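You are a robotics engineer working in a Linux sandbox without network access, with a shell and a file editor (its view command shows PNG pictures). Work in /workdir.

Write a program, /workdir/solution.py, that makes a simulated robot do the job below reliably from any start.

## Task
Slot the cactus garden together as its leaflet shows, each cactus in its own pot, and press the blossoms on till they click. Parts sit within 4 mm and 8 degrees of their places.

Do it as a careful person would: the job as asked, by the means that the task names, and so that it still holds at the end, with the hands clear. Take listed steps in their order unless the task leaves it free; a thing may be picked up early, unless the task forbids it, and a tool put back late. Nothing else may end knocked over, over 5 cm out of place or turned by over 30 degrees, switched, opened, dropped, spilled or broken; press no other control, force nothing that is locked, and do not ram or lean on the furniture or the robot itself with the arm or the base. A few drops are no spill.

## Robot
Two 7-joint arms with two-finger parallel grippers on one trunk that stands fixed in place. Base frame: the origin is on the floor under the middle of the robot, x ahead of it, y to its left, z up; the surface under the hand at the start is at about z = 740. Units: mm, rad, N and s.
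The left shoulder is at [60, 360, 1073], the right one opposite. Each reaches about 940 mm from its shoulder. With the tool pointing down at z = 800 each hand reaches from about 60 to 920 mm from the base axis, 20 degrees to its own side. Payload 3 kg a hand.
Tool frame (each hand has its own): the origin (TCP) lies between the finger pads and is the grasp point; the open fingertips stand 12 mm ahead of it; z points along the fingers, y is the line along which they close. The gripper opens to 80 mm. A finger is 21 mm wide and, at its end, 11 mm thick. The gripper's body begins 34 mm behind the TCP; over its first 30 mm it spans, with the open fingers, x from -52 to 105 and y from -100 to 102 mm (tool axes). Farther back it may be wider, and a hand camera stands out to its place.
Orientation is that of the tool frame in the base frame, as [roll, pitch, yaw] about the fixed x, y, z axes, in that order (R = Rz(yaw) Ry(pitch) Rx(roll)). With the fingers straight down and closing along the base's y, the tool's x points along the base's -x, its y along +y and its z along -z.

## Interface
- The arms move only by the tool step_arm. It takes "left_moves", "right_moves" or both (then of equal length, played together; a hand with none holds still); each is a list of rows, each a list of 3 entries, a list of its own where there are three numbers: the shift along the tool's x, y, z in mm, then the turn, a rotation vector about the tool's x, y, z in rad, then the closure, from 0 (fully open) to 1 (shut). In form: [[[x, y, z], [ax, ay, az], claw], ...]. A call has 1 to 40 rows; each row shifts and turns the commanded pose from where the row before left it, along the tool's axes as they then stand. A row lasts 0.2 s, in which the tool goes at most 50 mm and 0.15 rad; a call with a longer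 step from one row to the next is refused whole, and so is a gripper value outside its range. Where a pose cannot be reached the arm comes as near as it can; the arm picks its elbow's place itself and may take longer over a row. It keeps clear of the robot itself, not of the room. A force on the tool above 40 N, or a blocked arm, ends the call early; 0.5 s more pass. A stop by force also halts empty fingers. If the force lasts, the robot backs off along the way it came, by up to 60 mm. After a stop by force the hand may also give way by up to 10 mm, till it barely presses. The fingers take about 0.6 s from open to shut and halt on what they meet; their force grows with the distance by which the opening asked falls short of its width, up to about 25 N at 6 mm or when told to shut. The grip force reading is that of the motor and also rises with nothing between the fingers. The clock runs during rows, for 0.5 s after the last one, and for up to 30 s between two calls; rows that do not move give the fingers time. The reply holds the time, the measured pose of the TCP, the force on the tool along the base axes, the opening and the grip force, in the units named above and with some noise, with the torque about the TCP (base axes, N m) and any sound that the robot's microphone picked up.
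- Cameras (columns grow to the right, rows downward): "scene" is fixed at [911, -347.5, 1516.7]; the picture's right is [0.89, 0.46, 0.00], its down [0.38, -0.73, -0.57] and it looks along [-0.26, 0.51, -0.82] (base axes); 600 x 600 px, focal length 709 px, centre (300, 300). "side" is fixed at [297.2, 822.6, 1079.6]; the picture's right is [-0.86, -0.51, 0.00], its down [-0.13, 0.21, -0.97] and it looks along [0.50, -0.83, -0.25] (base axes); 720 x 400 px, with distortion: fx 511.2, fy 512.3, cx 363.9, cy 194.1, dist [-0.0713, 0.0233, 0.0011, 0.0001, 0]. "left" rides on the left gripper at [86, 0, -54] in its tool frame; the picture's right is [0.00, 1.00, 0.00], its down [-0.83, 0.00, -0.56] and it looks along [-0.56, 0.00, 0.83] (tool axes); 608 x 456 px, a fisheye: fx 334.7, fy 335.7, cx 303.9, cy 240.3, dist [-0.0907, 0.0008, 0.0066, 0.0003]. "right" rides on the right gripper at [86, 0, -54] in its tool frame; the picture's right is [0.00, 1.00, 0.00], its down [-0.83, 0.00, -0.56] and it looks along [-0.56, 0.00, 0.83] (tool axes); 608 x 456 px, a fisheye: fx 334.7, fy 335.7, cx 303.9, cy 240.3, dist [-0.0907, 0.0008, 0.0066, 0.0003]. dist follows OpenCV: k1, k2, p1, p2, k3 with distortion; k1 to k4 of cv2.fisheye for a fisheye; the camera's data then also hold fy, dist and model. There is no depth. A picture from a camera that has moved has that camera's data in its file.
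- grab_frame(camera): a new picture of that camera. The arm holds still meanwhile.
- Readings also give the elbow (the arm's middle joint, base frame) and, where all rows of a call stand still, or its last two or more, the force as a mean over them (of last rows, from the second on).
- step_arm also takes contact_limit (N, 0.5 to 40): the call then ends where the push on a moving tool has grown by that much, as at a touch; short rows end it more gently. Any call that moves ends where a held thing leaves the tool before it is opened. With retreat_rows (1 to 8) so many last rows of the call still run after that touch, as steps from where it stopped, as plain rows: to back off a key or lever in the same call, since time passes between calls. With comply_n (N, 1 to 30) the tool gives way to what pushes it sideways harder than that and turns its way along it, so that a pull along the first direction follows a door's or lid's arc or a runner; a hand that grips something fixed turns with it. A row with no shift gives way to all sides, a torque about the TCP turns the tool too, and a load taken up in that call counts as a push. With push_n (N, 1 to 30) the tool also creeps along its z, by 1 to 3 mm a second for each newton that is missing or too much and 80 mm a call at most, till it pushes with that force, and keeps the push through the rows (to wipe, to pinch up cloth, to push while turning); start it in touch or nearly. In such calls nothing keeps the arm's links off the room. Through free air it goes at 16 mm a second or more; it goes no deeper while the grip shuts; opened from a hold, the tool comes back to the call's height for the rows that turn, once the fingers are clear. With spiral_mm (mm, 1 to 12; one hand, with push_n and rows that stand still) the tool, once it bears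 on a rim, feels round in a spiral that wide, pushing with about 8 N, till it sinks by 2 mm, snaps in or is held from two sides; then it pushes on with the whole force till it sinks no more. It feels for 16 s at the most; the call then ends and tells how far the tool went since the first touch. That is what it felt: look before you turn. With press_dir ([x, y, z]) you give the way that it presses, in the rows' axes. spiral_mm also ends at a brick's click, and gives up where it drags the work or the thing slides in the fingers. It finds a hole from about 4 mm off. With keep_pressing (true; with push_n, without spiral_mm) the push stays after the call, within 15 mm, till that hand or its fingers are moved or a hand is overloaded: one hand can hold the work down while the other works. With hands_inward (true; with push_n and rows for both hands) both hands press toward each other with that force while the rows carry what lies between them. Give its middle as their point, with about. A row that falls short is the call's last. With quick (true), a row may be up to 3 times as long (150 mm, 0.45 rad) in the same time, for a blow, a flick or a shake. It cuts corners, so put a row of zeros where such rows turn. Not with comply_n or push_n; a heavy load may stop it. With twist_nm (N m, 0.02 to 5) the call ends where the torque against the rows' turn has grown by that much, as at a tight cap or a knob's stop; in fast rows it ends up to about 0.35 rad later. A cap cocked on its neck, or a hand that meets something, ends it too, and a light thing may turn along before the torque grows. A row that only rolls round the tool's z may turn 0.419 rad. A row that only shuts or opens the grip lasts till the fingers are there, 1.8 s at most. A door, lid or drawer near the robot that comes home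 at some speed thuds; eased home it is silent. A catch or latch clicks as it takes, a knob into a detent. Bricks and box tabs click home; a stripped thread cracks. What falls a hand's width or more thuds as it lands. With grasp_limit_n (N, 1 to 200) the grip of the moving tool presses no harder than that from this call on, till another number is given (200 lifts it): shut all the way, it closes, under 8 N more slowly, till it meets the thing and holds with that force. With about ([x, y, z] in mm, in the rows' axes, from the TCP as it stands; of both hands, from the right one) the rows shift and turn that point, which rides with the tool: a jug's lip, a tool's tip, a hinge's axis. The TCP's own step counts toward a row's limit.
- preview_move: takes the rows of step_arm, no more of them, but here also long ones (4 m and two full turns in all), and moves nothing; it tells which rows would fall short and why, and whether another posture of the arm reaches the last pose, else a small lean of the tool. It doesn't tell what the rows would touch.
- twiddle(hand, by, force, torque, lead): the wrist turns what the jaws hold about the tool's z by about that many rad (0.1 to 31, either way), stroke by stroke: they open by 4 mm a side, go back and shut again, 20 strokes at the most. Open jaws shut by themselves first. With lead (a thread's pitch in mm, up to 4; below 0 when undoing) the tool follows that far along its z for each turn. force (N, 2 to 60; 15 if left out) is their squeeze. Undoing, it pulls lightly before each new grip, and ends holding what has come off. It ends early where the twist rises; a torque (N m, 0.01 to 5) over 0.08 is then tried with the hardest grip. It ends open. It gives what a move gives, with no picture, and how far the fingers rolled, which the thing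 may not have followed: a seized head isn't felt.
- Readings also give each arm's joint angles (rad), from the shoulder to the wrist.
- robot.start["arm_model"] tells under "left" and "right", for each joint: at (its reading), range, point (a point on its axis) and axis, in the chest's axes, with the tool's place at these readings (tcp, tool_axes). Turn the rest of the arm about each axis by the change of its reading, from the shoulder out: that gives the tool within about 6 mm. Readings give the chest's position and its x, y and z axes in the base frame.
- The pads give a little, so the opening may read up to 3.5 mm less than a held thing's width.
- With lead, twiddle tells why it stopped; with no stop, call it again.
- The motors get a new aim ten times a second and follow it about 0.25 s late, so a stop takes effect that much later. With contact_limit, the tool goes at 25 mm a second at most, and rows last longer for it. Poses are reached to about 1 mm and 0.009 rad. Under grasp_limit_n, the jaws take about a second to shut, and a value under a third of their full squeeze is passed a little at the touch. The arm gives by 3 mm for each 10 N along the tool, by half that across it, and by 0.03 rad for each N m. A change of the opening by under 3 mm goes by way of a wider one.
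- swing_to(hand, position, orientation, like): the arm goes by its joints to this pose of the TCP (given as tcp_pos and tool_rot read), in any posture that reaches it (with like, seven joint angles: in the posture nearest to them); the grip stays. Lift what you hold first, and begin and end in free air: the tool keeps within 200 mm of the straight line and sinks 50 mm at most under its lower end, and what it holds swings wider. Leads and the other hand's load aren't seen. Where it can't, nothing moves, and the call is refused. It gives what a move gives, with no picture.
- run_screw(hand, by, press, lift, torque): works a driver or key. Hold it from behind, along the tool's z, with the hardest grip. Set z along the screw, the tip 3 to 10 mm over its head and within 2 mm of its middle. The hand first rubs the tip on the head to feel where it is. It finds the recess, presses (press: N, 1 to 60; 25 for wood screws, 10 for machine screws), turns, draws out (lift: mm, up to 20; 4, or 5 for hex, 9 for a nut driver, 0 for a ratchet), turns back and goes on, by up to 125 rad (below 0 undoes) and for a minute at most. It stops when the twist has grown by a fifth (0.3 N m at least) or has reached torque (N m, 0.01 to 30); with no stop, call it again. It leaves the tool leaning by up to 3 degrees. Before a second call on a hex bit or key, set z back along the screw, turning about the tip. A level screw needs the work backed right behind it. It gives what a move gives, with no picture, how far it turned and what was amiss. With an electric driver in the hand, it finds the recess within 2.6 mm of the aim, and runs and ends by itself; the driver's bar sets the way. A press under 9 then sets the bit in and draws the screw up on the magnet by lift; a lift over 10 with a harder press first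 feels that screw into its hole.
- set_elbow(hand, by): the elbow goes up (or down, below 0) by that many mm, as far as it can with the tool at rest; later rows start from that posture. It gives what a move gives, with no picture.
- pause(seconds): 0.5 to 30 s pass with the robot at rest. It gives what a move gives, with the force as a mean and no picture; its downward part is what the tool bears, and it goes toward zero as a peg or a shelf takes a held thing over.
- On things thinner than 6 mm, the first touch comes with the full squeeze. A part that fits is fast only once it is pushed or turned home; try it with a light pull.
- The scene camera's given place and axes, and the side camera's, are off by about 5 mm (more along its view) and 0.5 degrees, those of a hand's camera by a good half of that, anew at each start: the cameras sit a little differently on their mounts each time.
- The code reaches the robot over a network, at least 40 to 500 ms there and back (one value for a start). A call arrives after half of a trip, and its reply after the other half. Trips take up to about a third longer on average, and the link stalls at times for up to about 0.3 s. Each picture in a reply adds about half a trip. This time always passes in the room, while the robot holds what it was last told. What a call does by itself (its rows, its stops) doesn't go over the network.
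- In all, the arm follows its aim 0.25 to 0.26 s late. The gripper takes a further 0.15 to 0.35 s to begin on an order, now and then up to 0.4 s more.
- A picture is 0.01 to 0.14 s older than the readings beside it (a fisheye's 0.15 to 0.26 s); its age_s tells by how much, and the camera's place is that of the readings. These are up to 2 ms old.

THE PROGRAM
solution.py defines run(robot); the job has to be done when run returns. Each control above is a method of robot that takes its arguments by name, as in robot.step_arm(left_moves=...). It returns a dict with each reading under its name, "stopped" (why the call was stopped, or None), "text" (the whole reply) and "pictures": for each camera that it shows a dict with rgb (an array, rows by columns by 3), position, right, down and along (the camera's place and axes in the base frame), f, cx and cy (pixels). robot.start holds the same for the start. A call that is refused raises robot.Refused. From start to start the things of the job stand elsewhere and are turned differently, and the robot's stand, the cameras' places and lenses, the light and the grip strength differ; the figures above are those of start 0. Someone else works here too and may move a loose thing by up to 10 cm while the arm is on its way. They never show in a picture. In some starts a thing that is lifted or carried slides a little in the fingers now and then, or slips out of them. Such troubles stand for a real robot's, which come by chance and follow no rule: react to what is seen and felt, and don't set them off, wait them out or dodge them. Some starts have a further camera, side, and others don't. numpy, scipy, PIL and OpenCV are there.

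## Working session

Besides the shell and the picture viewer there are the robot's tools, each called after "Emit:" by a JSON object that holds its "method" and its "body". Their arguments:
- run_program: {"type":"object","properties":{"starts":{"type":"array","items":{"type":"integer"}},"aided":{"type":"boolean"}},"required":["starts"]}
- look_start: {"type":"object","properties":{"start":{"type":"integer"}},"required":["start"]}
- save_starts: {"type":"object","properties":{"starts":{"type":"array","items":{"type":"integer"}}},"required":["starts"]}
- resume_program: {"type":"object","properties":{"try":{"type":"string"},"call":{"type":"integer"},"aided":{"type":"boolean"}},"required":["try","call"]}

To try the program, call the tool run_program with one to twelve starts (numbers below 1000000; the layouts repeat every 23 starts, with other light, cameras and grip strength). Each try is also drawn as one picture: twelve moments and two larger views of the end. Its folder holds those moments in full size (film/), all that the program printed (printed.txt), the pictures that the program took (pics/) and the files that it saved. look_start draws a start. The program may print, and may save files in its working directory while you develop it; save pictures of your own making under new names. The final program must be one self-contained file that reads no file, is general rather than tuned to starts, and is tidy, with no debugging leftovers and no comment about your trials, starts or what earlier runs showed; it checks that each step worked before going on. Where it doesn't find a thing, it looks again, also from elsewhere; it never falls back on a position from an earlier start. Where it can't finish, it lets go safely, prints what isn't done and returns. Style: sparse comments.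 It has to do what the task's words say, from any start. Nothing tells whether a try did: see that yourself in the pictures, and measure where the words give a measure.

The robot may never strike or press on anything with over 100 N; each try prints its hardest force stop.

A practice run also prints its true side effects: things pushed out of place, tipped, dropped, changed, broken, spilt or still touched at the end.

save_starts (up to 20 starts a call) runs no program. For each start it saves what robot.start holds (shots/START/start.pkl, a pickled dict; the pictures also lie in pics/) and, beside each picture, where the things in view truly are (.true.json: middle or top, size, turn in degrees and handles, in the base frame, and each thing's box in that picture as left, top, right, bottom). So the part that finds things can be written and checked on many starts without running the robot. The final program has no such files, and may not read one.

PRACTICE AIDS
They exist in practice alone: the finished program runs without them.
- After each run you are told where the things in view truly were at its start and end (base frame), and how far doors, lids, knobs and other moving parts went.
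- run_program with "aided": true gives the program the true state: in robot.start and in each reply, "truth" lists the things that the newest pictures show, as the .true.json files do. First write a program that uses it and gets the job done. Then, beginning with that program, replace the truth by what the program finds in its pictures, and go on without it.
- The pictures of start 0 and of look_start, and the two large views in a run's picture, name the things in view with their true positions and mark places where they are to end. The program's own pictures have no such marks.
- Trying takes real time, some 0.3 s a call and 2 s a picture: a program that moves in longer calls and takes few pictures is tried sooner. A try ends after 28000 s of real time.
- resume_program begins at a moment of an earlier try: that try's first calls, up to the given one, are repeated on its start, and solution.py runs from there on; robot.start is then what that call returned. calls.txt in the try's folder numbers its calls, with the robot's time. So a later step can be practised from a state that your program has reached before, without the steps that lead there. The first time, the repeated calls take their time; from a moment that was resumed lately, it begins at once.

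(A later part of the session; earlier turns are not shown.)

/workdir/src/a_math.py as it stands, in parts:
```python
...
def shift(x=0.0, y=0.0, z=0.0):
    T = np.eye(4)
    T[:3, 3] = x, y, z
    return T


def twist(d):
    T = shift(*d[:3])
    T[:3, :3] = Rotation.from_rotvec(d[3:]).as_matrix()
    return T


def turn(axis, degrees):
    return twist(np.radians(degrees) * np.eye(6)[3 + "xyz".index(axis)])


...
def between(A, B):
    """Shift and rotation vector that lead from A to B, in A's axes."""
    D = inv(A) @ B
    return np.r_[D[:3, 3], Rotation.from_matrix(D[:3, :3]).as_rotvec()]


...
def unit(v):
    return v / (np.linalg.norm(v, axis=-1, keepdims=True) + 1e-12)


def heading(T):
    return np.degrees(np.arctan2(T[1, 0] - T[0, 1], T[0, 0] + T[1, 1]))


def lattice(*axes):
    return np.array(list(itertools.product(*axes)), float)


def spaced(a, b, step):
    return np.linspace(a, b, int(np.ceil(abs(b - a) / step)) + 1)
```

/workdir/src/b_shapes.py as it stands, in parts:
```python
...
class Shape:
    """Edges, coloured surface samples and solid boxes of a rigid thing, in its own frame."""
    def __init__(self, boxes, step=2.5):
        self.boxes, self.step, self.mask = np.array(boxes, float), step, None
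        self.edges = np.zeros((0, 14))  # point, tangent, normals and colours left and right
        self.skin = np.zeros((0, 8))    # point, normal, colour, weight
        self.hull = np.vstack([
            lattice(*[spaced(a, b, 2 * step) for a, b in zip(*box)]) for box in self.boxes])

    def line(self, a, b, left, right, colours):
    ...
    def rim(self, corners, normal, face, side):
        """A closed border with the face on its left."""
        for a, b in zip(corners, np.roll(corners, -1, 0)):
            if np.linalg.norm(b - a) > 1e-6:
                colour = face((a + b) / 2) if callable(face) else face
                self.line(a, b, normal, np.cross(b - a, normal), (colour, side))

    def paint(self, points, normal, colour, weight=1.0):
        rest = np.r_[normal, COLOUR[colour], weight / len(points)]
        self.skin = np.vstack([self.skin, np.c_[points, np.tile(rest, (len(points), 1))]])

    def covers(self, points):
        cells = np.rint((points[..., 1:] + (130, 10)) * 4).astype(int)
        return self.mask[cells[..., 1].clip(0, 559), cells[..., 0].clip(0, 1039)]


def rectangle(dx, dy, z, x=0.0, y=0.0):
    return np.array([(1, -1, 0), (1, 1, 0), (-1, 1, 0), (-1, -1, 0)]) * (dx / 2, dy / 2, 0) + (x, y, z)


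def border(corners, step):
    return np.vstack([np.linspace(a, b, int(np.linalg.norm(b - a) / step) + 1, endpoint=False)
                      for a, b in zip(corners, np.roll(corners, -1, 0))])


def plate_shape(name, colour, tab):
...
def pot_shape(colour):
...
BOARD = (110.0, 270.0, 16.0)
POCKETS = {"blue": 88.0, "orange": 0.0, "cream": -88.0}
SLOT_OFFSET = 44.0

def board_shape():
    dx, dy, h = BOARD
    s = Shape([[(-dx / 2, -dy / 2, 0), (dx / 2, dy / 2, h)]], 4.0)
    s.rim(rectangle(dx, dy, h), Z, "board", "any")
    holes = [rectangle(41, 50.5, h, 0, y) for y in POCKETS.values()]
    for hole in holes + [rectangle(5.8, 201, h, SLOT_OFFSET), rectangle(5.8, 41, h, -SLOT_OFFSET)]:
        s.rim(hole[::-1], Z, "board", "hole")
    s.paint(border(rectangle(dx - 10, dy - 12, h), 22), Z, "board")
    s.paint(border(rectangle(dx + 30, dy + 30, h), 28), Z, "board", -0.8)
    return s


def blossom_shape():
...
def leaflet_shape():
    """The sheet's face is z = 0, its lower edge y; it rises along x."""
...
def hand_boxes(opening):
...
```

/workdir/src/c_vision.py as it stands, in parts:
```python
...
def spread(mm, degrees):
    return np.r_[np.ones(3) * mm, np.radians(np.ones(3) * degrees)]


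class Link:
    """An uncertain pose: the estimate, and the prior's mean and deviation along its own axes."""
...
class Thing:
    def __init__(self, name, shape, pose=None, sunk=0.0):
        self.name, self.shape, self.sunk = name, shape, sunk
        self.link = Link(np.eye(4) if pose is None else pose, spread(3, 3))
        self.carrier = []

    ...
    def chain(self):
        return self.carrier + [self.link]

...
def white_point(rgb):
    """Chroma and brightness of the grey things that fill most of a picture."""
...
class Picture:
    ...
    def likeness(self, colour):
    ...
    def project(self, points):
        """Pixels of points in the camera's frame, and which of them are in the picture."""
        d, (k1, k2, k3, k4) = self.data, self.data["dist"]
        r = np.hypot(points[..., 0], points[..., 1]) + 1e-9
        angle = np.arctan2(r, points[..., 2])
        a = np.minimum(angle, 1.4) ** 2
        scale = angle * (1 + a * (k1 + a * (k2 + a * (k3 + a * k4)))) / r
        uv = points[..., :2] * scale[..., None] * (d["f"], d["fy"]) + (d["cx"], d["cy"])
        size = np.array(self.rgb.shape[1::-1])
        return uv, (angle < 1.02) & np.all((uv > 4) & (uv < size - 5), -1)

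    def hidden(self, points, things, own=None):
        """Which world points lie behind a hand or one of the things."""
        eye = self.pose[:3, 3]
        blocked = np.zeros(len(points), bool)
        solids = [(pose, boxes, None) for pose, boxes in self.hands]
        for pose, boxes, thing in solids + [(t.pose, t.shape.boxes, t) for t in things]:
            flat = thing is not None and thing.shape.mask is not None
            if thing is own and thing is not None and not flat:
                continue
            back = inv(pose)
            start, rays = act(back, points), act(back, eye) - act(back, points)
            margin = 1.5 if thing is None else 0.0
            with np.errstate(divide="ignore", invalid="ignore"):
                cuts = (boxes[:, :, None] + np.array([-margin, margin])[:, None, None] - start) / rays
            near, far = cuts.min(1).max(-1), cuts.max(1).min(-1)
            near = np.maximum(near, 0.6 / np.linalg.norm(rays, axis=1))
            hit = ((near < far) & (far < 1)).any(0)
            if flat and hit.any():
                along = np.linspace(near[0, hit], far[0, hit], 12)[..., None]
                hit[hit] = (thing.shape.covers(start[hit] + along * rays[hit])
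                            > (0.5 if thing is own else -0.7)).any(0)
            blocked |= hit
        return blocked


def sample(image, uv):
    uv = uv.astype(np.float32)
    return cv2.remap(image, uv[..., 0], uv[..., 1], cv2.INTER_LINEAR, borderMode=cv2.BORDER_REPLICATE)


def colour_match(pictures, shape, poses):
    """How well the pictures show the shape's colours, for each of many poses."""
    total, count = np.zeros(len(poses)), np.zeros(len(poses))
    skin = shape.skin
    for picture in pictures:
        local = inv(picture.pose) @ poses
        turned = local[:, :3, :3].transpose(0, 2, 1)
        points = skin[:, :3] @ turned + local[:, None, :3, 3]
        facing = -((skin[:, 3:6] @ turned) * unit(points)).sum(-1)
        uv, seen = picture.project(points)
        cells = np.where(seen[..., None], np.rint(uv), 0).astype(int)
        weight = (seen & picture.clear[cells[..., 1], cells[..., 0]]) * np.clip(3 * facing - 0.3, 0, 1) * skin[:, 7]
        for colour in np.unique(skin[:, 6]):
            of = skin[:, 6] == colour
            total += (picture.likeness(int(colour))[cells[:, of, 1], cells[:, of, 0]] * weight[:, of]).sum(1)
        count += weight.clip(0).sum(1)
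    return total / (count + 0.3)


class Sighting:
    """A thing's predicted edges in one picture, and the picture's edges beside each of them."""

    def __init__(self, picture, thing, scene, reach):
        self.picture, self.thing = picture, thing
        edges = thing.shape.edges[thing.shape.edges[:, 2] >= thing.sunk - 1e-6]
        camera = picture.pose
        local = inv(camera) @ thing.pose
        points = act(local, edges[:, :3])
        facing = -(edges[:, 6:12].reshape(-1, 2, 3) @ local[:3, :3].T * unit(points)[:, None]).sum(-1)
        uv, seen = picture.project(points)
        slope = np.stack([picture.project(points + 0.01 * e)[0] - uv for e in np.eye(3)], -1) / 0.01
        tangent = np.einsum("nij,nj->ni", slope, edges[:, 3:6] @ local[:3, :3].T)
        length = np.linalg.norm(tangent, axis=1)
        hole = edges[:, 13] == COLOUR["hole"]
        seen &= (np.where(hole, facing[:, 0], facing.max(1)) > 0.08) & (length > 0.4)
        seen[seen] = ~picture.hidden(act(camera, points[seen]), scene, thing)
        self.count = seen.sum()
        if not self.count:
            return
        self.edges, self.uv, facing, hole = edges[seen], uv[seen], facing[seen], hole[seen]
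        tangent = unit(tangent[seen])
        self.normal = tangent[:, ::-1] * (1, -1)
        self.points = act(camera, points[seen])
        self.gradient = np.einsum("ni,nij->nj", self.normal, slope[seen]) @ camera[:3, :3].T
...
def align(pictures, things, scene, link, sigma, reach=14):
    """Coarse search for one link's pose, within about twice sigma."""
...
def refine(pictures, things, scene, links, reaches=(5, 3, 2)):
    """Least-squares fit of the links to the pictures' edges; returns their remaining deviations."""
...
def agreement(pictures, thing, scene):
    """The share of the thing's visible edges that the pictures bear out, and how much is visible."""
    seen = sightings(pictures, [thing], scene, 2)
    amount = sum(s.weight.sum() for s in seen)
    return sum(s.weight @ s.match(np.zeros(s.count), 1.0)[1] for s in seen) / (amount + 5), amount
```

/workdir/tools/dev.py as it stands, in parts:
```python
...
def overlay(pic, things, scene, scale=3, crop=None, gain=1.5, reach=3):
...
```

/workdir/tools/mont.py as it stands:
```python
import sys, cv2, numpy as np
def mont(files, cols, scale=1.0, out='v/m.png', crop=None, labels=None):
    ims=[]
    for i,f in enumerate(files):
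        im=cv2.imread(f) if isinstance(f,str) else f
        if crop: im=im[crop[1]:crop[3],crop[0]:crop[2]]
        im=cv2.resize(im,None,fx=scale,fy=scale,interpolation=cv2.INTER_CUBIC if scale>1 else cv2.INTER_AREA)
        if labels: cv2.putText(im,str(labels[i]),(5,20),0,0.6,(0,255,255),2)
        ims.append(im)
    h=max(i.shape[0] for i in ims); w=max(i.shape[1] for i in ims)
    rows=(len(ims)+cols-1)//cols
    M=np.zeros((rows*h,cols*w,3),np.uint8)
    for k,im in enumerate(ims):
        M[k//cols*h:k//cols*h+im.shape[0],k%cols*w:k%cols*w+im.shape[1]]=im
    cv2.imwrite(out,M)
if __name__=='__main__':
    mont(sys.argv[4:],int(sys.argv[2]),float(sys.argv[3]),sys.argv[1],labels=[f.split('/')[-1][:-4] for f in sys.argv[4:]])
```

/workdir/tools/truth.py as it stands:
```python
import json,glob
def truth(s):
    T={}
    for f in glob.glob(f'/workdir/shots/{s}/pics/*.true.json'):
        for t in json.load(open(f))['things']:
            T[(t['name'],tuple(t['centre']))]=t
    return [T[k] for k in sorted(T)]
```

```bash
cd /workdir && python3 - <<'EOF'
import re
s=open('src/c_vision.py').read()
# things: no 'sunk'
s=s.replace('''    def __init__(self, name, shape, pose=None, sunk=0.0):
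        self.name, self.shape, self.sunk = name, shape, sunk
''','''    def __init__(self, name, shape, pose=None):
        self.name, self.shape = name, shape
''')
s=s.replace("edges = thing.shape.edges[thing.shape.edges[:, 2] >= thing.sunk - 1e-6]","edges = thing.shape.edges")
a=s.index('    def hidden(self'); b=s.index('def sample(')
s=s[:a].rstrip()+'''


def hidden(eye, points, hands, things, own=None):
    """Which world points lie behind a hand or one of the things, seen from the eye."""
    blocked = np.zeros(len(points), bool)
    solids = [(pose, boxes, None) for pose, boxes in hands]
    for pose, boxes, thing in solids + [(t.pose, t.shape.boxes, t) for t in things]:
        flat = thing is not None and thing.shape.mask is not None
        if thing is not None and thing is own and not flat:
            continue
        back = inv(pose)
        start = act(back, points)
        rays = act(back, eye) - start + 1e-9
        margin = np.array([-1.5, 1.5] if thing is None else [0, 0])[:, None, None]
        cuts = (boxes[:, :, None] + margin - start) / rays
        near, far = cuts.min(1).max(-1), cuts.max(1).min(-1)
        near = np.maximum(near, 0.6 / np.linalg.norm(rays, axis=1))
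        hit = ((near < far) & (far < 1)).any(0)
        if flat and hit.any():
            along = np.linspace(near[0, hit], far[0, hit], 12)[..., None]
            depth = thing.shape.covers(start[hit] + along * rays[hit])
            hit[hit] = (depth > (0.5 if thing is own else -0.7)).any(0)
        blocked |= hit
    return blocked


'''+s[b:]
s=s.replace("~picture.hidden(act(camera, points[seen]), scene, thing)","~hidden(camera[:3, 3], act(camera, points[seen]), picture.hands, scene, thing)")
a=s.index('def colour_match('); b=s.index('class Sighting')
s=s[:a]+'''def colour_match(pictures, shape, poses, most=200):
    """How well the pictures show the shape's colours, for each of many poses."""
    total, count = np.zeros(len(poses)), np.zeros(len(poses))
    stride = len(shape.skin) // most + 1
    skin = shape.skin[np.random.default_rng(0).permutation(len(shape.skin))[::stride]].astype(np.float32)
    for picture in pictures:
        local = (inv(picture.pose) @ poses).astype(np.float32)
        turned = local[:, :3, :3].transpose(0, 2, 1)
        points = skin[:, :3] @ turned + local[:, None, :3, 3]
        towards = unit(turned @ -local[:, :3, 3:]).squeeze(2) if False else unit((turned @ -local[:, :3, 3:])[..., 0])
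        uv, seen = picture.project(points)
        weight = seen * np.clip(3 * towards @ skin[:, 3:6].T - 0.3, 0, 1) * skin[:, 7] * stride
        for colour in np.unique(skin[:, 6]):
            of = skin[:, 6] == colour
            total += (sample(picture.likeness(int(colour)), uv[:, of]) * weight[:, of]).sum(1)
        count += weight.clip(0).sum(1)
    return total / (count + 0.3)


def search(pictures, shape, centre, extent, rest, keep=4):
    """Places round the centre where the shape, resting like rest, best matches the colours."""
    def poses(places):
        T = np.tile(np.eye(4), (len(places), 1, 1))
        T[:, :3, :3] = Rotation.from_euler("z", places[:, 2:]).as_matrix()
        T[:, :2, 3] = places[:, :2]
        return centre @ T @ rest

    rng = np.random.default_rng(0)
    limits = np.array([*extent, np.pi])
    places = rng.uniform(-limits, limits, (int(np.clip(np.prod(extent) / 5, 3000, 24000)), 3))
    score = colour_match(pictures, shape, poses(places), 30)
    for count, brood, stride in ((6 * keep, 60, (9, 9, 0.3)), (3 * keep, 60, (4, 4, 0.12)),
                                 (2 * keep, 60, (2, 2, 0.05)), (keep, 1, (0, 0, 0))):
        chosen = []
        for i in np.argsort(-score)[:2000]:
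            if len(chosen) < count and all(np.hypot(*(places[i] - c)[:2]) > 22 for c in chosen):
                chosen.append(places[i])
        noise = rng.normal(size=(len(chosen), brood, 3)) * stride
        noise[:, 0] = 0
        places = (np.array(chosen)[:, None] + noise).reshape(-1, 3)
        score = colour_match(pictures, shape, poses(places))
    return list(zip(poses(places), score))


'''.replace("unit(turned @ -local[:, :3, 3:]).squeeze(2) if False else ","")+s[b:]
s=s.replace('''        uv = points[..., :2] * scale[..., None] * (d["f"], d["fy"]) + (d["cx"], d["cy"])
        size = np.array(self.rgb.shape[1::-1])
        return uv, (angle < 1.02) & np.all((uv > 4) & (uv < size - 5), -1)''','''        u, v = points[..., 0] * scale * d["f"] + d["cx"], points[..., 1] * scale * d["fy"] + d["cy"]
        rows, columns = self.light.shape
        return np.stack([u, v], -1), (angle < 1.02) & (u > 4) & (v > 4) & (u < columns - 5) & (v < rows - 5)''')
s=s.replace('''d, (k1, k2, k3, k4) = self.data, self.data["dist"]''','''d, (k1, k2, k3, k4) = self.data, map(float, self.data["dist"])''')
open('src/c_vision.py','w').write(s)
s=open('src/b_shapes.py').read()
s=s.replace('''def board_shape():
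    dx, dy, h = BOARD
    s = Shape([[(-dx / 2, -dy / 2, 0), (dx / 2, dy / 2, h)]], 4.0)
    s.rim(rectangle(dx, dy, h), Z, "board", "any")
    holes = [rectangle(41, 50.5, h, 0, y) for y in POCKETS.values()]
    for hole in holes + [rectangle(5.8, 201, h, SLOT_OFFSET), rectangle(5.8, 41, h, -SLOT_OFFSET)]:
        s.rim(hole[::-1], Z, "board", "hole")
    s.paint(border(rectangle(dx - 10, dy - 12, h), 22), Z, "board")
    s.paint(border(rectangle(dx + 30, dy + 30, h), 28), Z, "board", -0.8)
    return s
''','''def block_shape(dx, dy, h, colour="pine"):
    s = Shape([[(-dx / 2, -dy / 2, 0), (dx / 2, dy / 2, h)]], 4.0)
    s.rim(rectangle(dx, dy, h), Z, colour, colour)
    s.paint(border(rectangle(dx - 12, dy - 12, h), 22), Z, colour)
    s.paint(border(rectangle(dx + 26, dy + 26, h), 28), Z, colour, -0.8)
    return s


def board_shape():
    s, h = block_shape(*BOARD, "board"), BOARD[2]
    holes = [rectangle(41, 50.5, h, 0, y) for y in POCKETS.values()]
    for hole in holes + [rectangle(5.8, 201, h, SLOT_OFFSET), rectangle(5.8, 41, h, -SLOT_OFFSET)]:
        s.rim(hole[::-1], Z, "board", "hole")
    return s
''')
s=s.replace('''        self.hull = np.vstack([
            lattice(*[spaced(a, b, 2 * step) for a, b in zip(*box)]) for box in self.boxes])
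''','''        grids = [lattice(*[spaced(a, b, 2 * step) for a, b in zip(*box)]) for box in self.boxes]
        self.hull = np.vstack([g[(g[:, None] == box).any((1, 2))] for g, box in zip(grids, self.boxes)])
''')
open('src/b_shapes.py','w').write(s)
EOF
cat > src/d_arm.py <<'EOF'
# ---------------------------------------------------------------- the arms

DOWN = turn("y", 180)
STILL = [[0.0, 0.0, 0.0], [0.0, 0.0, 0.0]]
UPPER_ARM, FOREARM = 326.6, 392.8


class Trouble(Exception):
    pass


def raised(T, by):
    return shift(z=by) @ T


def camera_pose(data):
    T = shift(*data["position"])
    T[:3, :3] = Rotation.from_matrix(np.column_stack([data["right"], data["down"], data["along"]])).as_matrix()
    return T


def distance_to_boxes(points, boxes):
    if not len(points):
        return 100.0
    outside = np.maximum(boxes[:, None, 0] - points, points - boxes[:, None, 1])
    return (np.linalg.norm(outside.clip(0), axis=2) + outside.max(2).clip(None, 0)).min()


class Arm:
    def __init__(self, robot, side):
        self.robot, self.side, self.sign = robot, side, 1 if side == "left" else -1
        self.reply, self.held = robot.start, None
        chest = np.array(robot.start["chest position"])
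        self.shoulder = chest + np.array([60, 360 * self.sign, 0]) @ np.array(robot.start["chest axes"])
        self.opening = self.width
        self.arrive(self.reading)
        first = robot.start["pictures"][side]
        self.mount = Link(inv(self.pose) @ camera_pose(first), spread(3, 0.5))
        self.white = white_point(first["rgb"])
        self.rest = shift(*(self.shoulder + (330, 40 * self.sign, -30))) @ DOWN

    @property
    def pose(self):
        return self.link.pose

    @property
    def reading(self):
        T = shift(*self.reply[self.side + "_tcp_pos"])
        T[:3, :3] = Rotation.from_euler("xyz", self.reply[self.side + "_tool_rot"]).as_matrix()
        return T

    @property
    def width(self):
        return self.reply[self.side + "_gripper_width"]

    @property
    def force(self):
        return np.array(self.reply[self.side + "_force"])

    @property
    def boxes(self):
        return hand_boxes(self.width)

    def arrive(self, pose):
        self.link = Link(pose, spread(0.5, 0.15))
        if self.held:
            self.held.carrier[0] = self.link

    def wrist(self, T):
        flange = T[:3, 3] - 210 * T[:3, 2]
        back = self.shoulder - flange
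        return flange + 88 * unit(back - (back @ T[:3, 2]) * T[:3, 2])

    def angles(self, T):
        """The tool's lean (a rotation vector) and its yaw, unwound as the last joint has it."""
        axis = np.cross(-Z, T[:3, 2])
        lean = unit(axis) * np.arccos(np.clip(-T[2, 2], -1, 1))
        yaw = heading(inv(twist(np.r_[0, 0, 0, lean])) @ T @ DOWN)
        out = T[:3, 3] - 210 * T[:3, 2] - self.shoulder
        middle = np.degrees(np.arctan2(out[1], out[0])) - 45 * self.sign
        roll = (yaw - middle + 180) % 360 - 180
        return lean, middle + roll, roll

    def slack(self, T):
        """Room left, in mm or degrees, before the arm is stretched or its last joint at a stop."""
        stretch = UPPER_ARM + FOREARM - np.linalg.norm(self.wrist(T) - self.shoulder)
        return min(stretch - 6, 148 - abs(self.angles(T)[2]))

    def spheres(self, T):
        """Centres and radii that enclose the arm from the elbow on."""
        wrist = self.wrist(T)
        span = min(np.linalg.norm(wrist - self.shoulder), UPPER_ARM + FOREARM - 1)
        out = unit(wrist - self.shoulder)
        along = (span ** 2 + UPPER_ARM ** 2 - FOREARM ** 2) / (2 * span)
        elbow = self.shoulder + along * out + np.sqrt(max(0, UPPER_ARM ** 2 - along ** 2)) * unit(Z - out[2] * out)
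        hand = np.array([(0, y, -68, 48) for y in (-75, -38, 0, 38, 75)] + [
            (90, 0, -66, 32), (0, 45, -12, 30), (0, -45, -12, 30), (0, 0, -135, 62), (0, 0, -210, 75)])
        return np.vstack([np.c_[act(T, hand[:, :3]), hand[:, 3]],
                          np.c_[np.linspace(wrist, elbow, 7), np.full(7, 75)]])

    def line(self, A, B, step, turn_step=0.13):
        (lean_a, yaw_a, _), (lean_b, yaw_b, _) = self.angles(A), self.angles(B)
        swing = np.linalg.norm(lean_b - lean_a) + np.radians(abs(yaw_b - yaw_a))
        n = int(max(np.linalg.norm(B[:3, 3] - A[:3, 3]) / step, swing / turn_step)) + 1
        return [twist(np.r_[A[:3, 3] + f * (B[:3, 3] - A[:3, 3]), lean_a + f * (lean_b - lean_a)])
                @ turn("z", yaw_a + f * (yaw_b - yaw_a)) @ DOWN for f in np.arange(1, n + 1) / n]

    def rows(self, poses):
        closure = float(np.clip(1 - self.opening / 80, 0, 1))
        steps = [between(A, B) for A, B in zip([self.pose] + poses, poses)]
        return [[d[:3].tolist(), d[3:].tolist(), closure] for d in steps]

    def reaches(self, waypoints):
        poses = [T for A, B in zip([self.pose] + waypoints, waypoints) for T in self.line(A, B, 70, 0.35)]
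        if len(poses) > 40:
            poses = waypoints
        text = self.robot.preview_move(**{self.side + "_moves": self.rows(poses)})["text"]
        return "short" not in text

    def run(self, poses, **options):
        """Plays the poses as rows. Returns whether the hand got to the last one."""
        for first in range(0, len(poses), 40):
            batch, start = poses[first:first + 40], self.pose
            self.reply = self.robot.step_arm(**{self.side + "_moves": self.rows(batch)}, **options)
            off, angle = gap(batch[-1], self.reading)
            if self.reply["stopped"] or "out of reach" in self.reply["text"] or "push_n" in options:
                way = batch[-1][:3, 3] - start[:3, 3]
                if "on the row's line" in (self.reply["stopped"] or "") and gap(start, batch[-1])[1] < 1:
                    got = unit(way) * ((self.reading - start)[:3, 3] @ unit(way))
                    self.arrive(shift(*got) @ start)
                else:
                    self.arrive(self.reading)
                return False
            trust = 0.3 * min(1, gap(start, batch[-1])[0] / 80) if off < 4 and angle < 1.2 else 0.6
            self.arrive(batch[-1] @ twist(trust * between(batch[-1], self.reading)))
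        return True

    def move(self, target, step=40, **options):
        settle = [] if "contact_limit" in options else [target] * 2
        return self.run(self.line(self.pose, target, step) + settle, **options)

    def grip(self, opening, **options):
        self.opening = opening
        self.run([self.pose], **options)


EOF
cat > exp/e4.py <<'EOF'
def run(robot):
    L, R = Arm(robot, 'left'), Arm(robot, 'right')
    print(robot.start['chest axes'], L.shoulder, robot.start['arm_model']['left'])
    for T in (shift(700,100,900)@DOWN, shift(900,100,900)@DOWN, shift(577,-160,1080)@DOWN, shift(600,200,950)@turn('z',-170)@DOWN, shift(600,200,950)@turn('z',95)@DOWN):
        r = robot.preview_move(left_moves=L.rows(L.line(L.pose,T,70,0.35)))
        print(list(r.keys()), r['text'], L.slack(T))
    L.move(shift(620,134,960)@DOWN); print(L.reply['text'])
EOF
cat > tools/build.sh <<'EOF'
#!/bin/bash
# build.sh [extra files]: solution.py = src/*.py + extras
cd /workdir; cat src/*.py "$@" > solution.py; python3 -c "import ast;ast.parse(open('solution.py').read())" && wc -l solution.py
EOF
chmod +x tools/build.sh; tools/build.sh exp/e4.py
```

```text
698 solution.py
```

Emit:
{"method": "run_program", "body": {"starts": [0], "aided": true}}

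```text
start 0: the program ran to its end; ended at 2 s after 6 calls; force stops 0; side effects: none; picture: runs/009_start0/film.png
truly, at the start (base frame, mm): garden base middle [705.0, 135.0, 748.0], turned -90.0 degrees; picket fence middle [616.0, 134.0, 780.0], turned -90.0 degrees; yellow sign middle [590.0, 358.0, 768.0], turned -80.0 degrees; blue pot middle [807.0, 73.0, 756.0], turned -85.0 degrees; broad round cactus half middle [638.0, 367.0, 789.0], turned -80.0 degrees; pegged round cactus half middle [730.0, -37.0, 793.0], turned 2.0 degrees; orange pot middle [804.0, 232.0, 756.0], turned -100.0 degrees; broad tall cactus half middle [766.0, 389.0, 801.0], turned -80.0 degrees; pegged tall cactus half middle [733.0, -118.0, 806.0], turned 2.0 degrees; cream pot middle [843.0, -128.0, 756.0], turned 11.0 degrees; broad paddle cactus half middle [702.0, 378.0, 793.0], turned -80.0 degrees; pegged paddle cactus half middle [732.0, -79.0, 796.0], turned 2.0 degrees; pink blossom middle [655.0, -41.0, 769.0], turned 2.0 degrees; pink blossom middle [658.0, -121.0, 769.0], turned 2.0 degrees; pink blossom middle [620.0, -83.0, 769.0], turned 2.0 degrees; fence block middle [616.0, 134.0, 748.0], turned -90.0 degrees
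truly, at the end (base frame, mm): garden base middle [705.0, 135.0, 748.0], turned -90.0 degrees; picket fence middle [616.0, 134.0, 780.0], turned -90.0 degrees; yellow sign middle [590.0, 358.0, 768.0], turned -80.0 degrees; blue pot middle [807.0, 73.0, 756.0], turned -85.0 degrees; broad round cactus half middle [638.0, 367.0, 789.0], turned -80.0 degrees; pegged round cactus half middle [730.0, -37.0, 793.0], turned 2.0 degrees; orange pot middle [804.0, 232.0, 756.0], turned -100.0 degrees; broad tall cactus half middle [766.0, 389.0, 801.0], turned -80.0 degrees; pegged tall cactus half middle [733.0, -118.0, 806.0], turned 2.0 degrees; cream pot middle [843.0, -128.0, 756.0], turned 11.0 degrees; broad paddle cactus half middle [702.0, 378.0, 793.0], turned -80.0 degrees; pegged paddle cactus half middle [732.0, -79.0, 796.0], turned 2.0 degrees; pink blossom middle [655.0, -41.0, 769.0], turned 2.0 degrees; pink blossom middle [658.0, -121.0, 769.0], turned 2.0 degrees; pink blossom middle [620.0, -83.0, 769.0], turned 2.0 degrees; fence block middle [616.0, 134.0, 748.0], turned -90.0 degrees
[[1.0, 0.0, 0.0], [0.0, 1.0, 0.0], [0.0, 0.0, 1.0]] [  59.9  359.  1072.7] {'at': [0.19076, -0.18012, 0.10472, 2.39354, 0.02356, 0.92747, 0.2796], 'range': [[-2.86234, 2.86234], [-1.72788, 1.72788], [-2.86234, 2.86234], [0.10472, 3.03687], [-2.86234, 2.86234], [-0.57596, 3.12414], [-3.64774, 2.07694]], 'point': [[60.0, 360.0, 0.0], [60.0, 360.0, 0.0], [4.4, 370.7, 310.9], [82.0, 347.0, 325.6], [424.3, 246.6, 161.2], [424.3, 246.6, 161.2], [508.9, 222.3, 54.2]], 'axis': [[0.0, 0.0, -1.0], [0.1895, 0.9819, 0.0], [0.176, -0.034, -0.9838], [0.2895, 0.957, 0.0187], [-0.769, 0.2209, 0.5999], [0.276, 0.9611, -0.0001], [0.0001, 0.0, 1.0]], 'slides': [False, False, False, False,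 False, False, False], 'tcp': [508.9, 222.3, -45.8], 'tool_axes': [[-1.0, 0.0, 0.0001], [0.0, 1.0, 0.0], [-0.0001, 0.0, -1.0]]}
['stopped', 'text', 'every row is in reach', 'truth', 'pictures'] every row is in reach 80.97054881425925
['stopped', 'text', 'left hand would fall short', 'truth', 'pictures'] left hand would fall short: row 6, 7 (row 6: the arm is stretched; short by 16.0 mm and 0.0 rad; no clear posture reaches the last pose from here) -78.59714439953723
['stopped', 'text', 'left hand would fall short', 'truth', 'pictures'] left hand would fall short: row 5, 6 (row 5: the arm would meet the other arm; short by 61.0 mm and 0.0 rad; no clear posture reaches the last pose from here) 33.125778777813935
['stopped', 'text', 'every row is in reach', 'truth', 'pictures'] every row is in reach 39.40389773134899
['stopped', 'text', 'every row is in reach', 'truth', 'pictures'] every row is in reach -8.40389773134899
t: 2.1
left_tcp_pos: [619.5, 133.5, 959.0]
left_tool_rot: [-3.141, 0.001, -3.141]
left_force: [-0.1, 0.1, 0.7]
left_mean force: [0.54, -0.29, -0.17]
left_torque: [0.02, 0.0, 0.0]
left_gripper_width: 80.1
left_finger_force: 0.1
left_joint angles: [0.244, 0.293, 0.148, 1.984, -0.056, 0.867, 0.424]
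left_elbow: [220.5, 304.5, 1352.5]
right_tcp_pos: [577.7, -170.3, 1082.8]
right_tool_rot: [-3.141, -0.002, 3.141]
right_force: [0.3, -0.2, 0.6]
right_mean force: [0.01, 0.08, 0.13]
right_torque: [0.03, 0.0, 0.01]
right_gripper_width: 80.0
right_finger_force: 0.0
right_joint angles: [0.283, 0.002, 0.07, 2.035, 0.0, 1.105, 0.353]
right_elbow: [138.7, -331.5, 1389.8]
left joints allow a turn about the tool's z of: [4.538, -1.745]
chest position: [-0.1, -1.0, 1072.7]
chest axes: [[1.0, -0.0001, 0.0], [0.0001, 1.0, 0.0], [0.0, 0.0, 1.0]]
```

```bash
cd /workdir && python3 - <<'EOF'
s=open('src/d_arm.py').read()
s=s.replace('''        text = self.robot.preview_move(**{self.side + "_moves": self.rows(poses)})["text"]
        return "short" not in text
''','''        return "fall short" not in self.robot.preview_move(**{self.side + "_moves": self.rows(poses)})["text"]
''')
open('src/d_arm.py','w').write(s)
EOF
cat > src/e_cell.py <<'EOF'
# ---------------------------------------------------------------- the workplace

TABLE = 740.0
STANDING = np.r_[6, 6, 0.4, np.radians([0.3, 0.3, 6])]
LEANING = np.r_[6, 6, 0.6, np.radians([1.5, 3, 6])]
CACTI = {"round": "blue", "tall": "orange", "paddle": "cream"}


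class Space:
    """Distances from the things on the table."""

    def __init__(self, things, table):
        self.points, self.table = np.vstack([act(t.pose, t.shape.hull) for t in things]), table

    def room(self, T, boxes):
        local = act(inv(T), self.points)
        near = np.all((local > boxes[:, 0].min(0) - 30) & (local < boxes[:, 1].max(0) + 30), 1)
        lowest = (boxes * T[2, :3]).min(1).sum(1).min() + T[2, 3]
        return min(distance_to_boxes(local[near], boxes), lowest - self.table, 30)


def apart(a, b):
    return (np.linalg.norm(a[:, None, :3] - b[:, :3], axis=2) - a[:, None, 3] - b[:, 3]).min()


class Cell:
    """Both arms and what is known of the things round them."""

    def __init__(self, robot):
        self.robot = robot
        self.arms = [Arm(robot, "left"), Arm(robot, "right")]
        self.things, self.table = {}, TABLE

    @property
    def scene(self):
        return list(self.things.values())

    def other(self, arm):
        return self.arms[arm is self.arms[0]]

    def space(self, *without):
        return Space([t for t in self.scene if t not in without and not t.carrier], self.table)

    def picture(self, arm, data=None):
        data = data or self.robot.grab_frame(camera=arm.side)["pictures"][arm.side]
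        return Picture(data, [arm.link, arm.mount], arm.white, [(a.pose, a.boxes) for a in self.arms])

    def view(self, arm, target, azimuth, elevation, distance):
        """The hand's pose whose camera looks at the target from that direction."""
        camera = (shift(*target) @ turn("z", azimuth) @ turn("y", 90 + elevation) @ turn("z", 90)
                  @ shift(z=-distance))
        return camera @ inv(arm.mount.pose)

    def route(self, arm, goal):
        """Waypoints to the goal that keep clear of the things and the other arm, or None."""
        space, other = self.space(), self.other(arm)
        spheres, boxes = other.spheres(other.pose), arm.boxes
        grip = inv(arm.pose) @ arm.held.pose if arm.held else None

        def margins(T):
            room, own = space.room(T, boxes), arm.spheres(T)
            if arm.held:
                room = min(room, space.room(T @ grip, arm.held.shape.boxes))
                load = act(T @ grip, arm.held.shape.hull[::10])
                own = np.vstack([own, np.c_[load, np.zeros(len(load))]])
            return np.array([room, apart(own, spheres), arm.slack(T)])

        start = arm.pose
        needed = np.minimum((14, 20, 0), np.minimum(margins(start), margins(goal)) - 1.5)
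        options = [[goal]]
        for pull, height in itertools.product((0, 60, 150), range(810, 1100, 15)):
            ends = [shift(*unit((arm.shoulder - T[:3, 3]) * (1, 1, 0)) * pull, ) @ raised(T, max(0, height - T[2, 3]))
                    for T in (start, goal)]
            if height + 15 > min(start[2, 3], goal[2, 3]):
                options.append(ends + [goal])
        options.append([raised(start, max(0, arm.rest[2, 3] - start[2, 3])), arm.rest,
                        raised(goal, max(0, arm.rest[2, 3] - goal[2, 3])), goal])
        for way in options:
            poses = (T for A, B in zip([start] + way, way) for T in arm.line(A, B, 10, 0.1))
            if all((margins(T) >= needed).all() for T in poses):
                yield [B for A, B in zip([start] + way, way) if sum(gap(A, B)) > 0.3 or B is goal]

    def travel(self, arm, goal):
        for way in itertools.islice(self.route(arm, goal), 0, 12, 3):
            if arm.reaches(way):
                if all(arm.move(T, 30 if arm.held else 45) for T in way):
                    return True
                raise Trouble("the %s hand was stopped on its way: %s" % (arm.side, arm.reply["stopped"]))
        return False

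    def park(self, arm):
        if gap(arm.pose, arm.rest)[0] > 20 and not self.travel(arm, arm.rest):
            raise Trouble("the %s hand finds no way out" % arm.side)

    def look(self, arm, target, azimuth, elevation, distance):
        """A picture from about that direction, in a list that is empty if the arm can't get there."""
        T = self.view(arm, target, azimuth, elevation, distance)
        for _ in range(20):
            if arm.slack(T) < 8:
                T = shift(*unit((arm.shoulder - T[:3, 3]) * (1, 1, 0)) * 12) @ T
        T = raised(T, max(0, self.table + 175 - T[2, 3]))
        usable = arm.slack(T) >= 8 and self.space().room(T, arm.boxes) > 20
        return [self.picture(arm)] if usable and self.travel(arm, T) else []

    def fit(self, pictures, things, mounts=False):
        links = [t.carrier[1] if t.carrier else t.link for t in things]
        hands = [p.chain[0] for p in pictures] + [t.carrier[0] for t in things if t.carrier]
        extra = list(dict.fromkeys(hands)) + [a.mount for a in self.arms if mounts]
        return refine(pictures, things, self.scene, links + extra)[:len(things)]

    def try_places(self, pictures, thing, places, sigma):
        """Fits the thing from each of the places; returns (quality, pose), the best first."""
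        results = []
        others = [t for t in self.scene if t is not thing]
        for pose in places:
            thing.link.set(pose, sigma)
            align(pictures, [thing], others + [thing], thing.link, sigma * 0.5)
            refine(pictures, [thing], others + [thing], [thing.link], (3, 2))
            colour = colour_match(pictures, thing.shape, thing.pose[None])[0]
            results.append((np.sqrt(max(colour, 0) * agreement(pictures, thing, others + [thing])[0]), thing.pose))
        return sorted(results, key=lambda r: -r[0])

    def find(self, pictures, thing, centre, extent, rest, sigma=STANDING, least=0.25, turns=(0,)):
        """Searches the pictures for the thing round the centre and enters it where it's found."""
        centre = shift(*centre[:2, 3], self.table) @ turn("z", heading(centre))
        twins = [t.pose[:3, 3] for t in self.scene if t.shape is thing.shape and t is not thing]
        places = [T @ turn("z", a) for T, score in search(pictures, thing.shape, centre, extent, rest)
                  for a in turns if score > 0.1 and all(np.linalg.norm(T[:3, 3] - p) > 20 for p in twins)]
        before = thing.pose
        results = self.try_places(pictures, thing, places, sigma)
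        found = bool(results) and results[0][0] > least
        log("find", thing.name, [round(float(r[0]), 2) for r in results], results[0][1][:3, 3] if results else None)
        thing.link.set(results[0][1] if found else before)
        if found:
            self.things[thing.name] = thing
        return found


EOF
cat > src/f_survey.py <<'EOF'
class Survey(Cell):
    # target (back, out), azimuth (outward), elevation, distance
    VIEWS = [((0, 40), -70, 55, 270), ((0, 0), -115, 62, 260), ((0, 40), 0, 78, 250),
             ((10, 110), -15, 38, 310), ((60, 200), 45, 58, 290), ((110, 270), 5, 72, 290),
             ((0, 120), 75, 45, 290)]

    def find_board(self):
        board = Thing("base", board_shape())
        pictures = [self.picture(a, self.robot.start["pictures"][a.side]) for a in self.arms]
        for attempt in range(4):
            if self.find(pictures, board, shift(650), (280, 550), np.eye(4), np.r_[8, 8, 3, STANDING[3:]]):
                break
            pictures = []
            for arm in self.arms:
                arm.move(shift(480 + 40 * attempt, arm.sign * (330 - 50 * attempt), 1100) @ DOWN)
                pictures.append(self.picture(arm))
        else:
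            raise Trouble("the garden base is not to be seen")
        if board.pose[:2, 0] @ board.pose[:2, 3] < 0:
            board.link.set(board.pose @ turn("z", 180))
        return board

    def survey(self):
        board, pictures = self.find_board(), []
        for arm in self.arms:
            self.park(self.other(arm))
            for (back, out), azimuth, elevation, distance in self.VIEWS:
                target = act(board.pose, np.array([back, out * arm.sign, 16]))
                pictures += self.look(arm, target, heading(board.pose) + azimuth * arm.sign, elevation, distance)
        self.calibrate(pictures, board)
        self.find_kit(pictures)
        self.fit(pictures, self.scene, mounts=True)
        self.table = board.pose[2, 3]
        for link in [t.link for t in self.scene] + [a.mount for a in self.arms]:
            link.set(link.pose)
        return pictures

    def calibrate(self, pictures, board):
        """Finds how the cameras sit on the hands, from the base seen in many ways."""
        board.link.sigma = np.r_[10, 10, 2, np.radians([0.1, 0.1, 5])]
        board.link.set(shift(*board.pose[:2, 3], TABLE) @ turn("z", heading(board.pose)))
        for arm in self.arms:
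            own = [p for p in pictures if p.chain[1] is arm.mount]
            align(own, [board], self.scene, board.link, np.r_[4, 4, 1, 1e-4, 1e-4, 0.01])
            align(own, [board], self.scene, arm.mount, spread(2.5, 0.3))
            links = [board.link, arm.mount] + [p.chain[0] for p in own]
            refine(own, [board], self.scene, links, (8, 6, 4, 2))
        self.fit(pictures, [board], mounts=True)
        self.table = board.pose[2, 3]
        turned = self.try_places(pictures, board, [board.pose, board.pose @ turn("z", 180)], STANDING)
        board.link.set(turned[0][1])

    def find_kit(self, pictures):
        garden = self.things["base"].pose
        level = np.eye(4)
        leaflet = leaflet_shape()
        for i in range(2):
            self.find(pictures, Thing("leaflet %d" % i, leaflet), garden @ shift(150), (60, 700), turn("y", -60),
                      np.r_[5, 10, 10, np.radians([2, 2, 2])])
        for name, size in (("fence block", (36, 230, 16)), ("broad rack", (210, 80, 22)),
                           ("pegged rack", (170, 116, 22))):
            self.find(pictures, Thing(name, block_shape(*size)), garden, (190, 400), level)
        self.find(pictures, Thing("fence", plate_shape("fence", "white", 10)), self.things["fence block"].pose, (5, 5), shift(z=6), LEANING)
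        for kind, cactus in itertools.product(("broad", "pegged"), CACTI):
            name = kind + " " + cactus
            self.find(pictures, Thing(name, plate_shape(name, cactus, 24)), self.things[kind + " rack"].pose, (110, 60), shift(z=4), LEANING)
        self.find(pictures, Thing("sign", plate_shape("sign", "yellow", 10)), self.things["broad rack"].pose, (110, 60), shift(z=12), LEANING)
        blossom = blossom_shape()
        for i in range(3):
            self.find(pictures, Thing("blossom %d" % i, blossom), self.things["pegged rack"].pose, (90, 70), shift(z=22), turns=(0, 20, 40))
        for colour in POCKETS:
            self.find(pictures, Thing(colour + " pot", pot_shape(colour)), garden @ shift(50), (220, 450), level, turns=(0, 90))


EOF
cat > exp/dbg.py <<'EOF'
import pickle, time
np.set_printoptions(precision=2, suppress=True, linewidth=200)
def log(*a):
    print(*a)
TRUE = {'base': 'garden base', 'fence': 'picket fence', 'sign': 'yellow sign'}
def true_name(n):
    if n.startswith(('broad', 'pegged')) and 'rack' not in n: return n + ' cactus half'
    if n.startswith('blossom'): return 'pink blossom'
    return TRUE.get(n, n)
def compare(cell, truth):
    out = []
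    for t in cell.scene:
        c = [x for x in truth if x['name'] == true_name(t.name)]
        if not c: continue
        h = t.shape.boxes[:, 1, 2].max()
        p = act(t.pose, np.array([0, 0, h / 2]))
        x = min(c, key=lambda x: np.linalg.norm(p - x['centre']))
        m = 60 if 'blossom' in t.name else 180
        out.append('%s %s %.1f' % (t.name, np.round(p - x['centre'], 1), (heading(t.pose) - x['yaw'] - 90 + m / 2) % m - m / 2))
    print('; '.join(out))
def dump(name, cell, pictures):
    pickle.dump({'things': {n: t.pose for n, t in cell.things.items()}, 'mounts': [a.mount.pose for a in cell.arms],
                 'pics': [dict(data=p.data, hand=p.chain[0].pose, prior=p.chain[0].mean, arm=int(p.chain[1] is cell.arms[1].mount), hands=p.hands) for p in pictures],
                 'white': [a.white for a in cell.arms], 'mount0': [a.mount.mean for a in cell.arms]}, open(name, 'wb'))
EOF
cat > exp/e5.py <<'EOF'
def run(robot):
    c = Survey(robot)
    m0=[a.mount.pose for a in c.arms]
    pics=[]
    take=c.picture
    def picture(*a):
        pics.append(take(*a)); return pics[-1]
    c.picture=picture
    t=time.process_time()
    try:
        c.survey()
        compare(c, robot.start['truth'])
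        print([between(m,a.mount.pose)*[1,1,1,57,57,57] for m,a in zip(m0,c.arms)], len(pics), time.process_time()-t)
    finally:
        dump('survey.pkl', c, pics)
EOF
tools/build.sh exp/dbg.py exp/e5.py
```

```text
941 solution.py
```

Emit:
{"method": "run_program", "body": {"starts": [0], "aided": true}}

```text
start 0: the program ran to its end; ended at 42 s after 37 calls; force stops 0; side effects: none; picture: runs/010_start0/film.png
truly, at the start (base frame, mm): garden base middle [705.0, 135.0, 748.0], turned -90.0 degrees; picket fence middle [616.0, 134.0, 780.0], turned -90.0 degrees; yellow sign middle [590.0, 358.0, 768.0], turned -80.0 degrees; blue pot middle [807.0, 73.0, 756.0], turned -85.0 degrees; broad round cactus half middle [638.0, 367.0, 789.0], turned -80.0 degrees; pegged round cactus half middle [730.0, -37.0, 793.0], turned 2.0 degrees; orange pot middle [804.0, 232.0, 756.0], turned -100.0 degrees; broad tall cactus half middle [766.0, 389.0, 801.0], turned -80.0 degrees; pegged tall cactus half middle [733.0, -118.0, 806.0], turned 2.0 degrees; cream pot middle [843.0, -128.0, 756.0], turned 11.0 degrees; broad paddle cactus half middle [702.0, 378.0, 793.0], turned -80.0 degrees; pegged paddle cactus half middle [732.0, -79.0, 796.0], turned 2.0 degrees; pink blossom middle [655.0, -41.0, 769.0], turned 2.0 degrees; pink blossom middle [658.0, -121.0, 769.0], turned 2.0 degrees; pink blossom middle [620.0, -83.0, 769.0], turned 2.0 degrees; fence block middle [616.0, 134.0, 748.0], turned -90.0 degrees
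truly, at the end (base frame, mm): garden base middle [705.0, 135.0, 748.0], turned -90.0 degrees; picket fence middle [616.0, 134.0, 780.0], turned -90.0 degrees; yellow sign middle [590.0, 358.0, 768.0], turned -80.0 degrees; blue pot middle [807.0, 73.0, 756.0], turned -85.0 degrees; broad round cactus half middle [638.0, 367.0, 789.0], turned -80.0 degrees; pegged round cactus half middle [730.0, -37.0, 793.0], turned 2.0 degrees; orange pot middle [804.0, 232.0, 756.0], turned -100.0 degrees; broad tall cactus half middle [766.0, 389.0, 801.0], turned -80.0 degrees; pegged tall cactus half middle [733.0, -118.0, 806.0], turned 2.0 degrees; cream pot middle [843.0, -128.0, 756.0], turned 11.0 degrees; broad paddle cactus half middle [702.0, 378.0, 793.0], turned -80.0 degrees; pegged paddle cactus half middle [732.0, -79.0, 796.0], turned 2.0 degrees; pink blossom middle [655.0, -41.0, 769.0], turned 2.0 degrees; pink blossom middle [658.0, -121.0, 769.0], turned 2.0 degrees; pink blossom middle [620.0, -83.0, 769.0], turned 2.0 degrees; thumb nut middle [815.0, -192.0, 747.0], turned 0.0 degrees
find base [0.52, 0.42, 0.33, 0.3] [703.53 129.1  732.49]
find leaflet 0 [0.35, 0.28, 0.18, 0.14] [846.62 278.69 744.09]
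find leaflet 1 [0.28, 0.16, 0.14] [846.05  96.43 744.22]
find fence block [0.43, 0.36, 0.29, 0.21] [615.68 134.1  738.52]
find broad rack [0.48, 0.42, 0.39, 0.35] [664.99 371.24 739.15]
find pegged rack [0.58, 0.42, 0.3, 0.25] [681.12 -80.04 738.6 ]
find fence [0.53, 0.14] [615.48 134.18 745.62]
find broad round [0.58, 0.19, 0.17, 0.13] [638.95 366.56 743.6 ]
find broad tall [0.52, 0.29, 0.21, 0.17] [767.47 389.54 742.87]
find broad paddle [0.55, 0.22, 0.19, 0.18] [703.08 378.17 743.88]
find pegged round [0.59, 0.21, 0.21, 0.18] [729.66 -36.39 743.31]
find pegged tall [0.42, 0.19, 0.17, 0.17] [ 732.18 -120.32  743.6 ]
find pegged paddle [0.41, 0.18, 0.15, 0.14] [730.93 -78.9  743.11]
find sign [0.53, 0.33, 0.27, 0.16] [590.61 358.33 752.  ]
find blossom 0 [0.49, 0.49, 0.48, 0.48, 0.48, 0.47, 0.47, 0.47, 0.44, 0.09, 0.09, 0.09] [ 657.16 -120.89  760.62]
find blossom 1 [0.48, 0.48, 0.47, 0.47, 0.47, 0.44, 0.09, 0.09, 0.09] [619.18 -82.17 760.42]
find blossom 2 [0.47, 0.47, 0.47, 0.09, 0.09, 0.09] [654.57 -40.88 760.6 ]
find blue pot [0.6, 0.41, 0.3, 0.28, 0.24, 0.22, 0.21, 0.19] [806.98  72.19 739.26]
find orange pot [0.63, 0.42, 0.3, 0.3, 0.29, 0.27, 0.26, 0.21] [805.5  232.41 739.13]
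find cream pot [0.58, 0.45, 0.31, 0.31, 0.3, 0.29, 0.28, 0.25] [ 842.24 -128.16  739.05]
base [-0.5  0.2 -1.3] -0.1; fence block [-0.5  0.2 -1.4] -0.4; fence [-0.6  0.2 -0.2] -0.4; broad round [ 0.7 -0.1 -0.6] -0.0; broad tall [ 0.9  0.4 -0.7] -0.6; broad paddle [ 0.7  0.2 -0.7] -0.0; pegged round [-0.6  0.7 -0.8] 0.1; pegged tall [-0.7  0.6 -0.6] -0.0; pegged paddle [-1.   0.6 -1. ] -0.0; sign [ 0.   0.5 -0.5] 0.1; blossom 0 [-0.8  0.6 -1.4] 29.6; blossom 1 [-0.8  1.2 -1.5] -29.3; blossom 2 [-0.5  0.3 -1.4] -28.9; blue pot [-0.5 -0.6 -0.7] 0.1; orange pot [ 1.2  0.5 -0.9] 0.0; cream pot [-1.5  0.5 -0.6] 0.1
[array([ 3.89,  1.07, -3.74,  0.31,  0.05, -0.03]), array([ 1.35,  1.56, -4.15, -0.33,  0.3 ,  0.2 ])] 13 21.629535471999997
```

```bash
cd /workdir && ls runs/010_start0; cat >> tools/dev.py <<'EOF'
exec(open('/workdir/exp/dbg.py').read())
def shape_for(n):
    if n=='base': return board_shape()
    if n.startswith('leaflet'): return leaflet_shape()
    if n=='fence block': return block_shape(36,230,16)
    if n=='broad rack': return block_shape(210,80,22)
    if n=='pegged rack': return block_shape(170,116,22)
    if n=='fence': return plate_shape(n,'white',10)
    if n=='sign': return plate_shape(n,'yellow',10)
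    if n.startswith('blossom'): return blossom_shape()
    if n.endswith('pot'): return pot_shape(n.split()[0])
    return plate_shape(n,n.split()[1],24)
def load_dump(f):
    d=pickle.load(open(f,'rb'))
    mounts=[Link(m,spread(3,.5)) for m in d['mounts']]
    pics=[]
    for p in d['pics']:
        l=Link(p['prior'],spread(.5,.15)); l.pose=p['hand']
        pics.append(Picture(p['data'],[l,mounts[p['arm']]],d['white'][p['arm']],p['hands']))
    things={n:Thing(n,shape_for(n),T) for n,T in d['things'].items()}
    return things,pics,mounts
EOF
cat > /tmp/t2.py <<'EOF'
exec(open('/workdir/tools/dev.py').read())
things,pics,mounts=load_dump(glob.glob('runs/010_start0/**/survey.pkl',recursive=True)[0])
sc=list(things.values())
ims=[overlay(p,sc,sc,1,gain=1.3) for p in pics[2:]]
mont(ims[:12],3,0.8,'v/a.png')
print(len(pics))
EOF
python3 /tmp/t2.py
```

```text
calls.txt
film
film.png
pics
printed.txt
solution.py
survey.pkl
13
```

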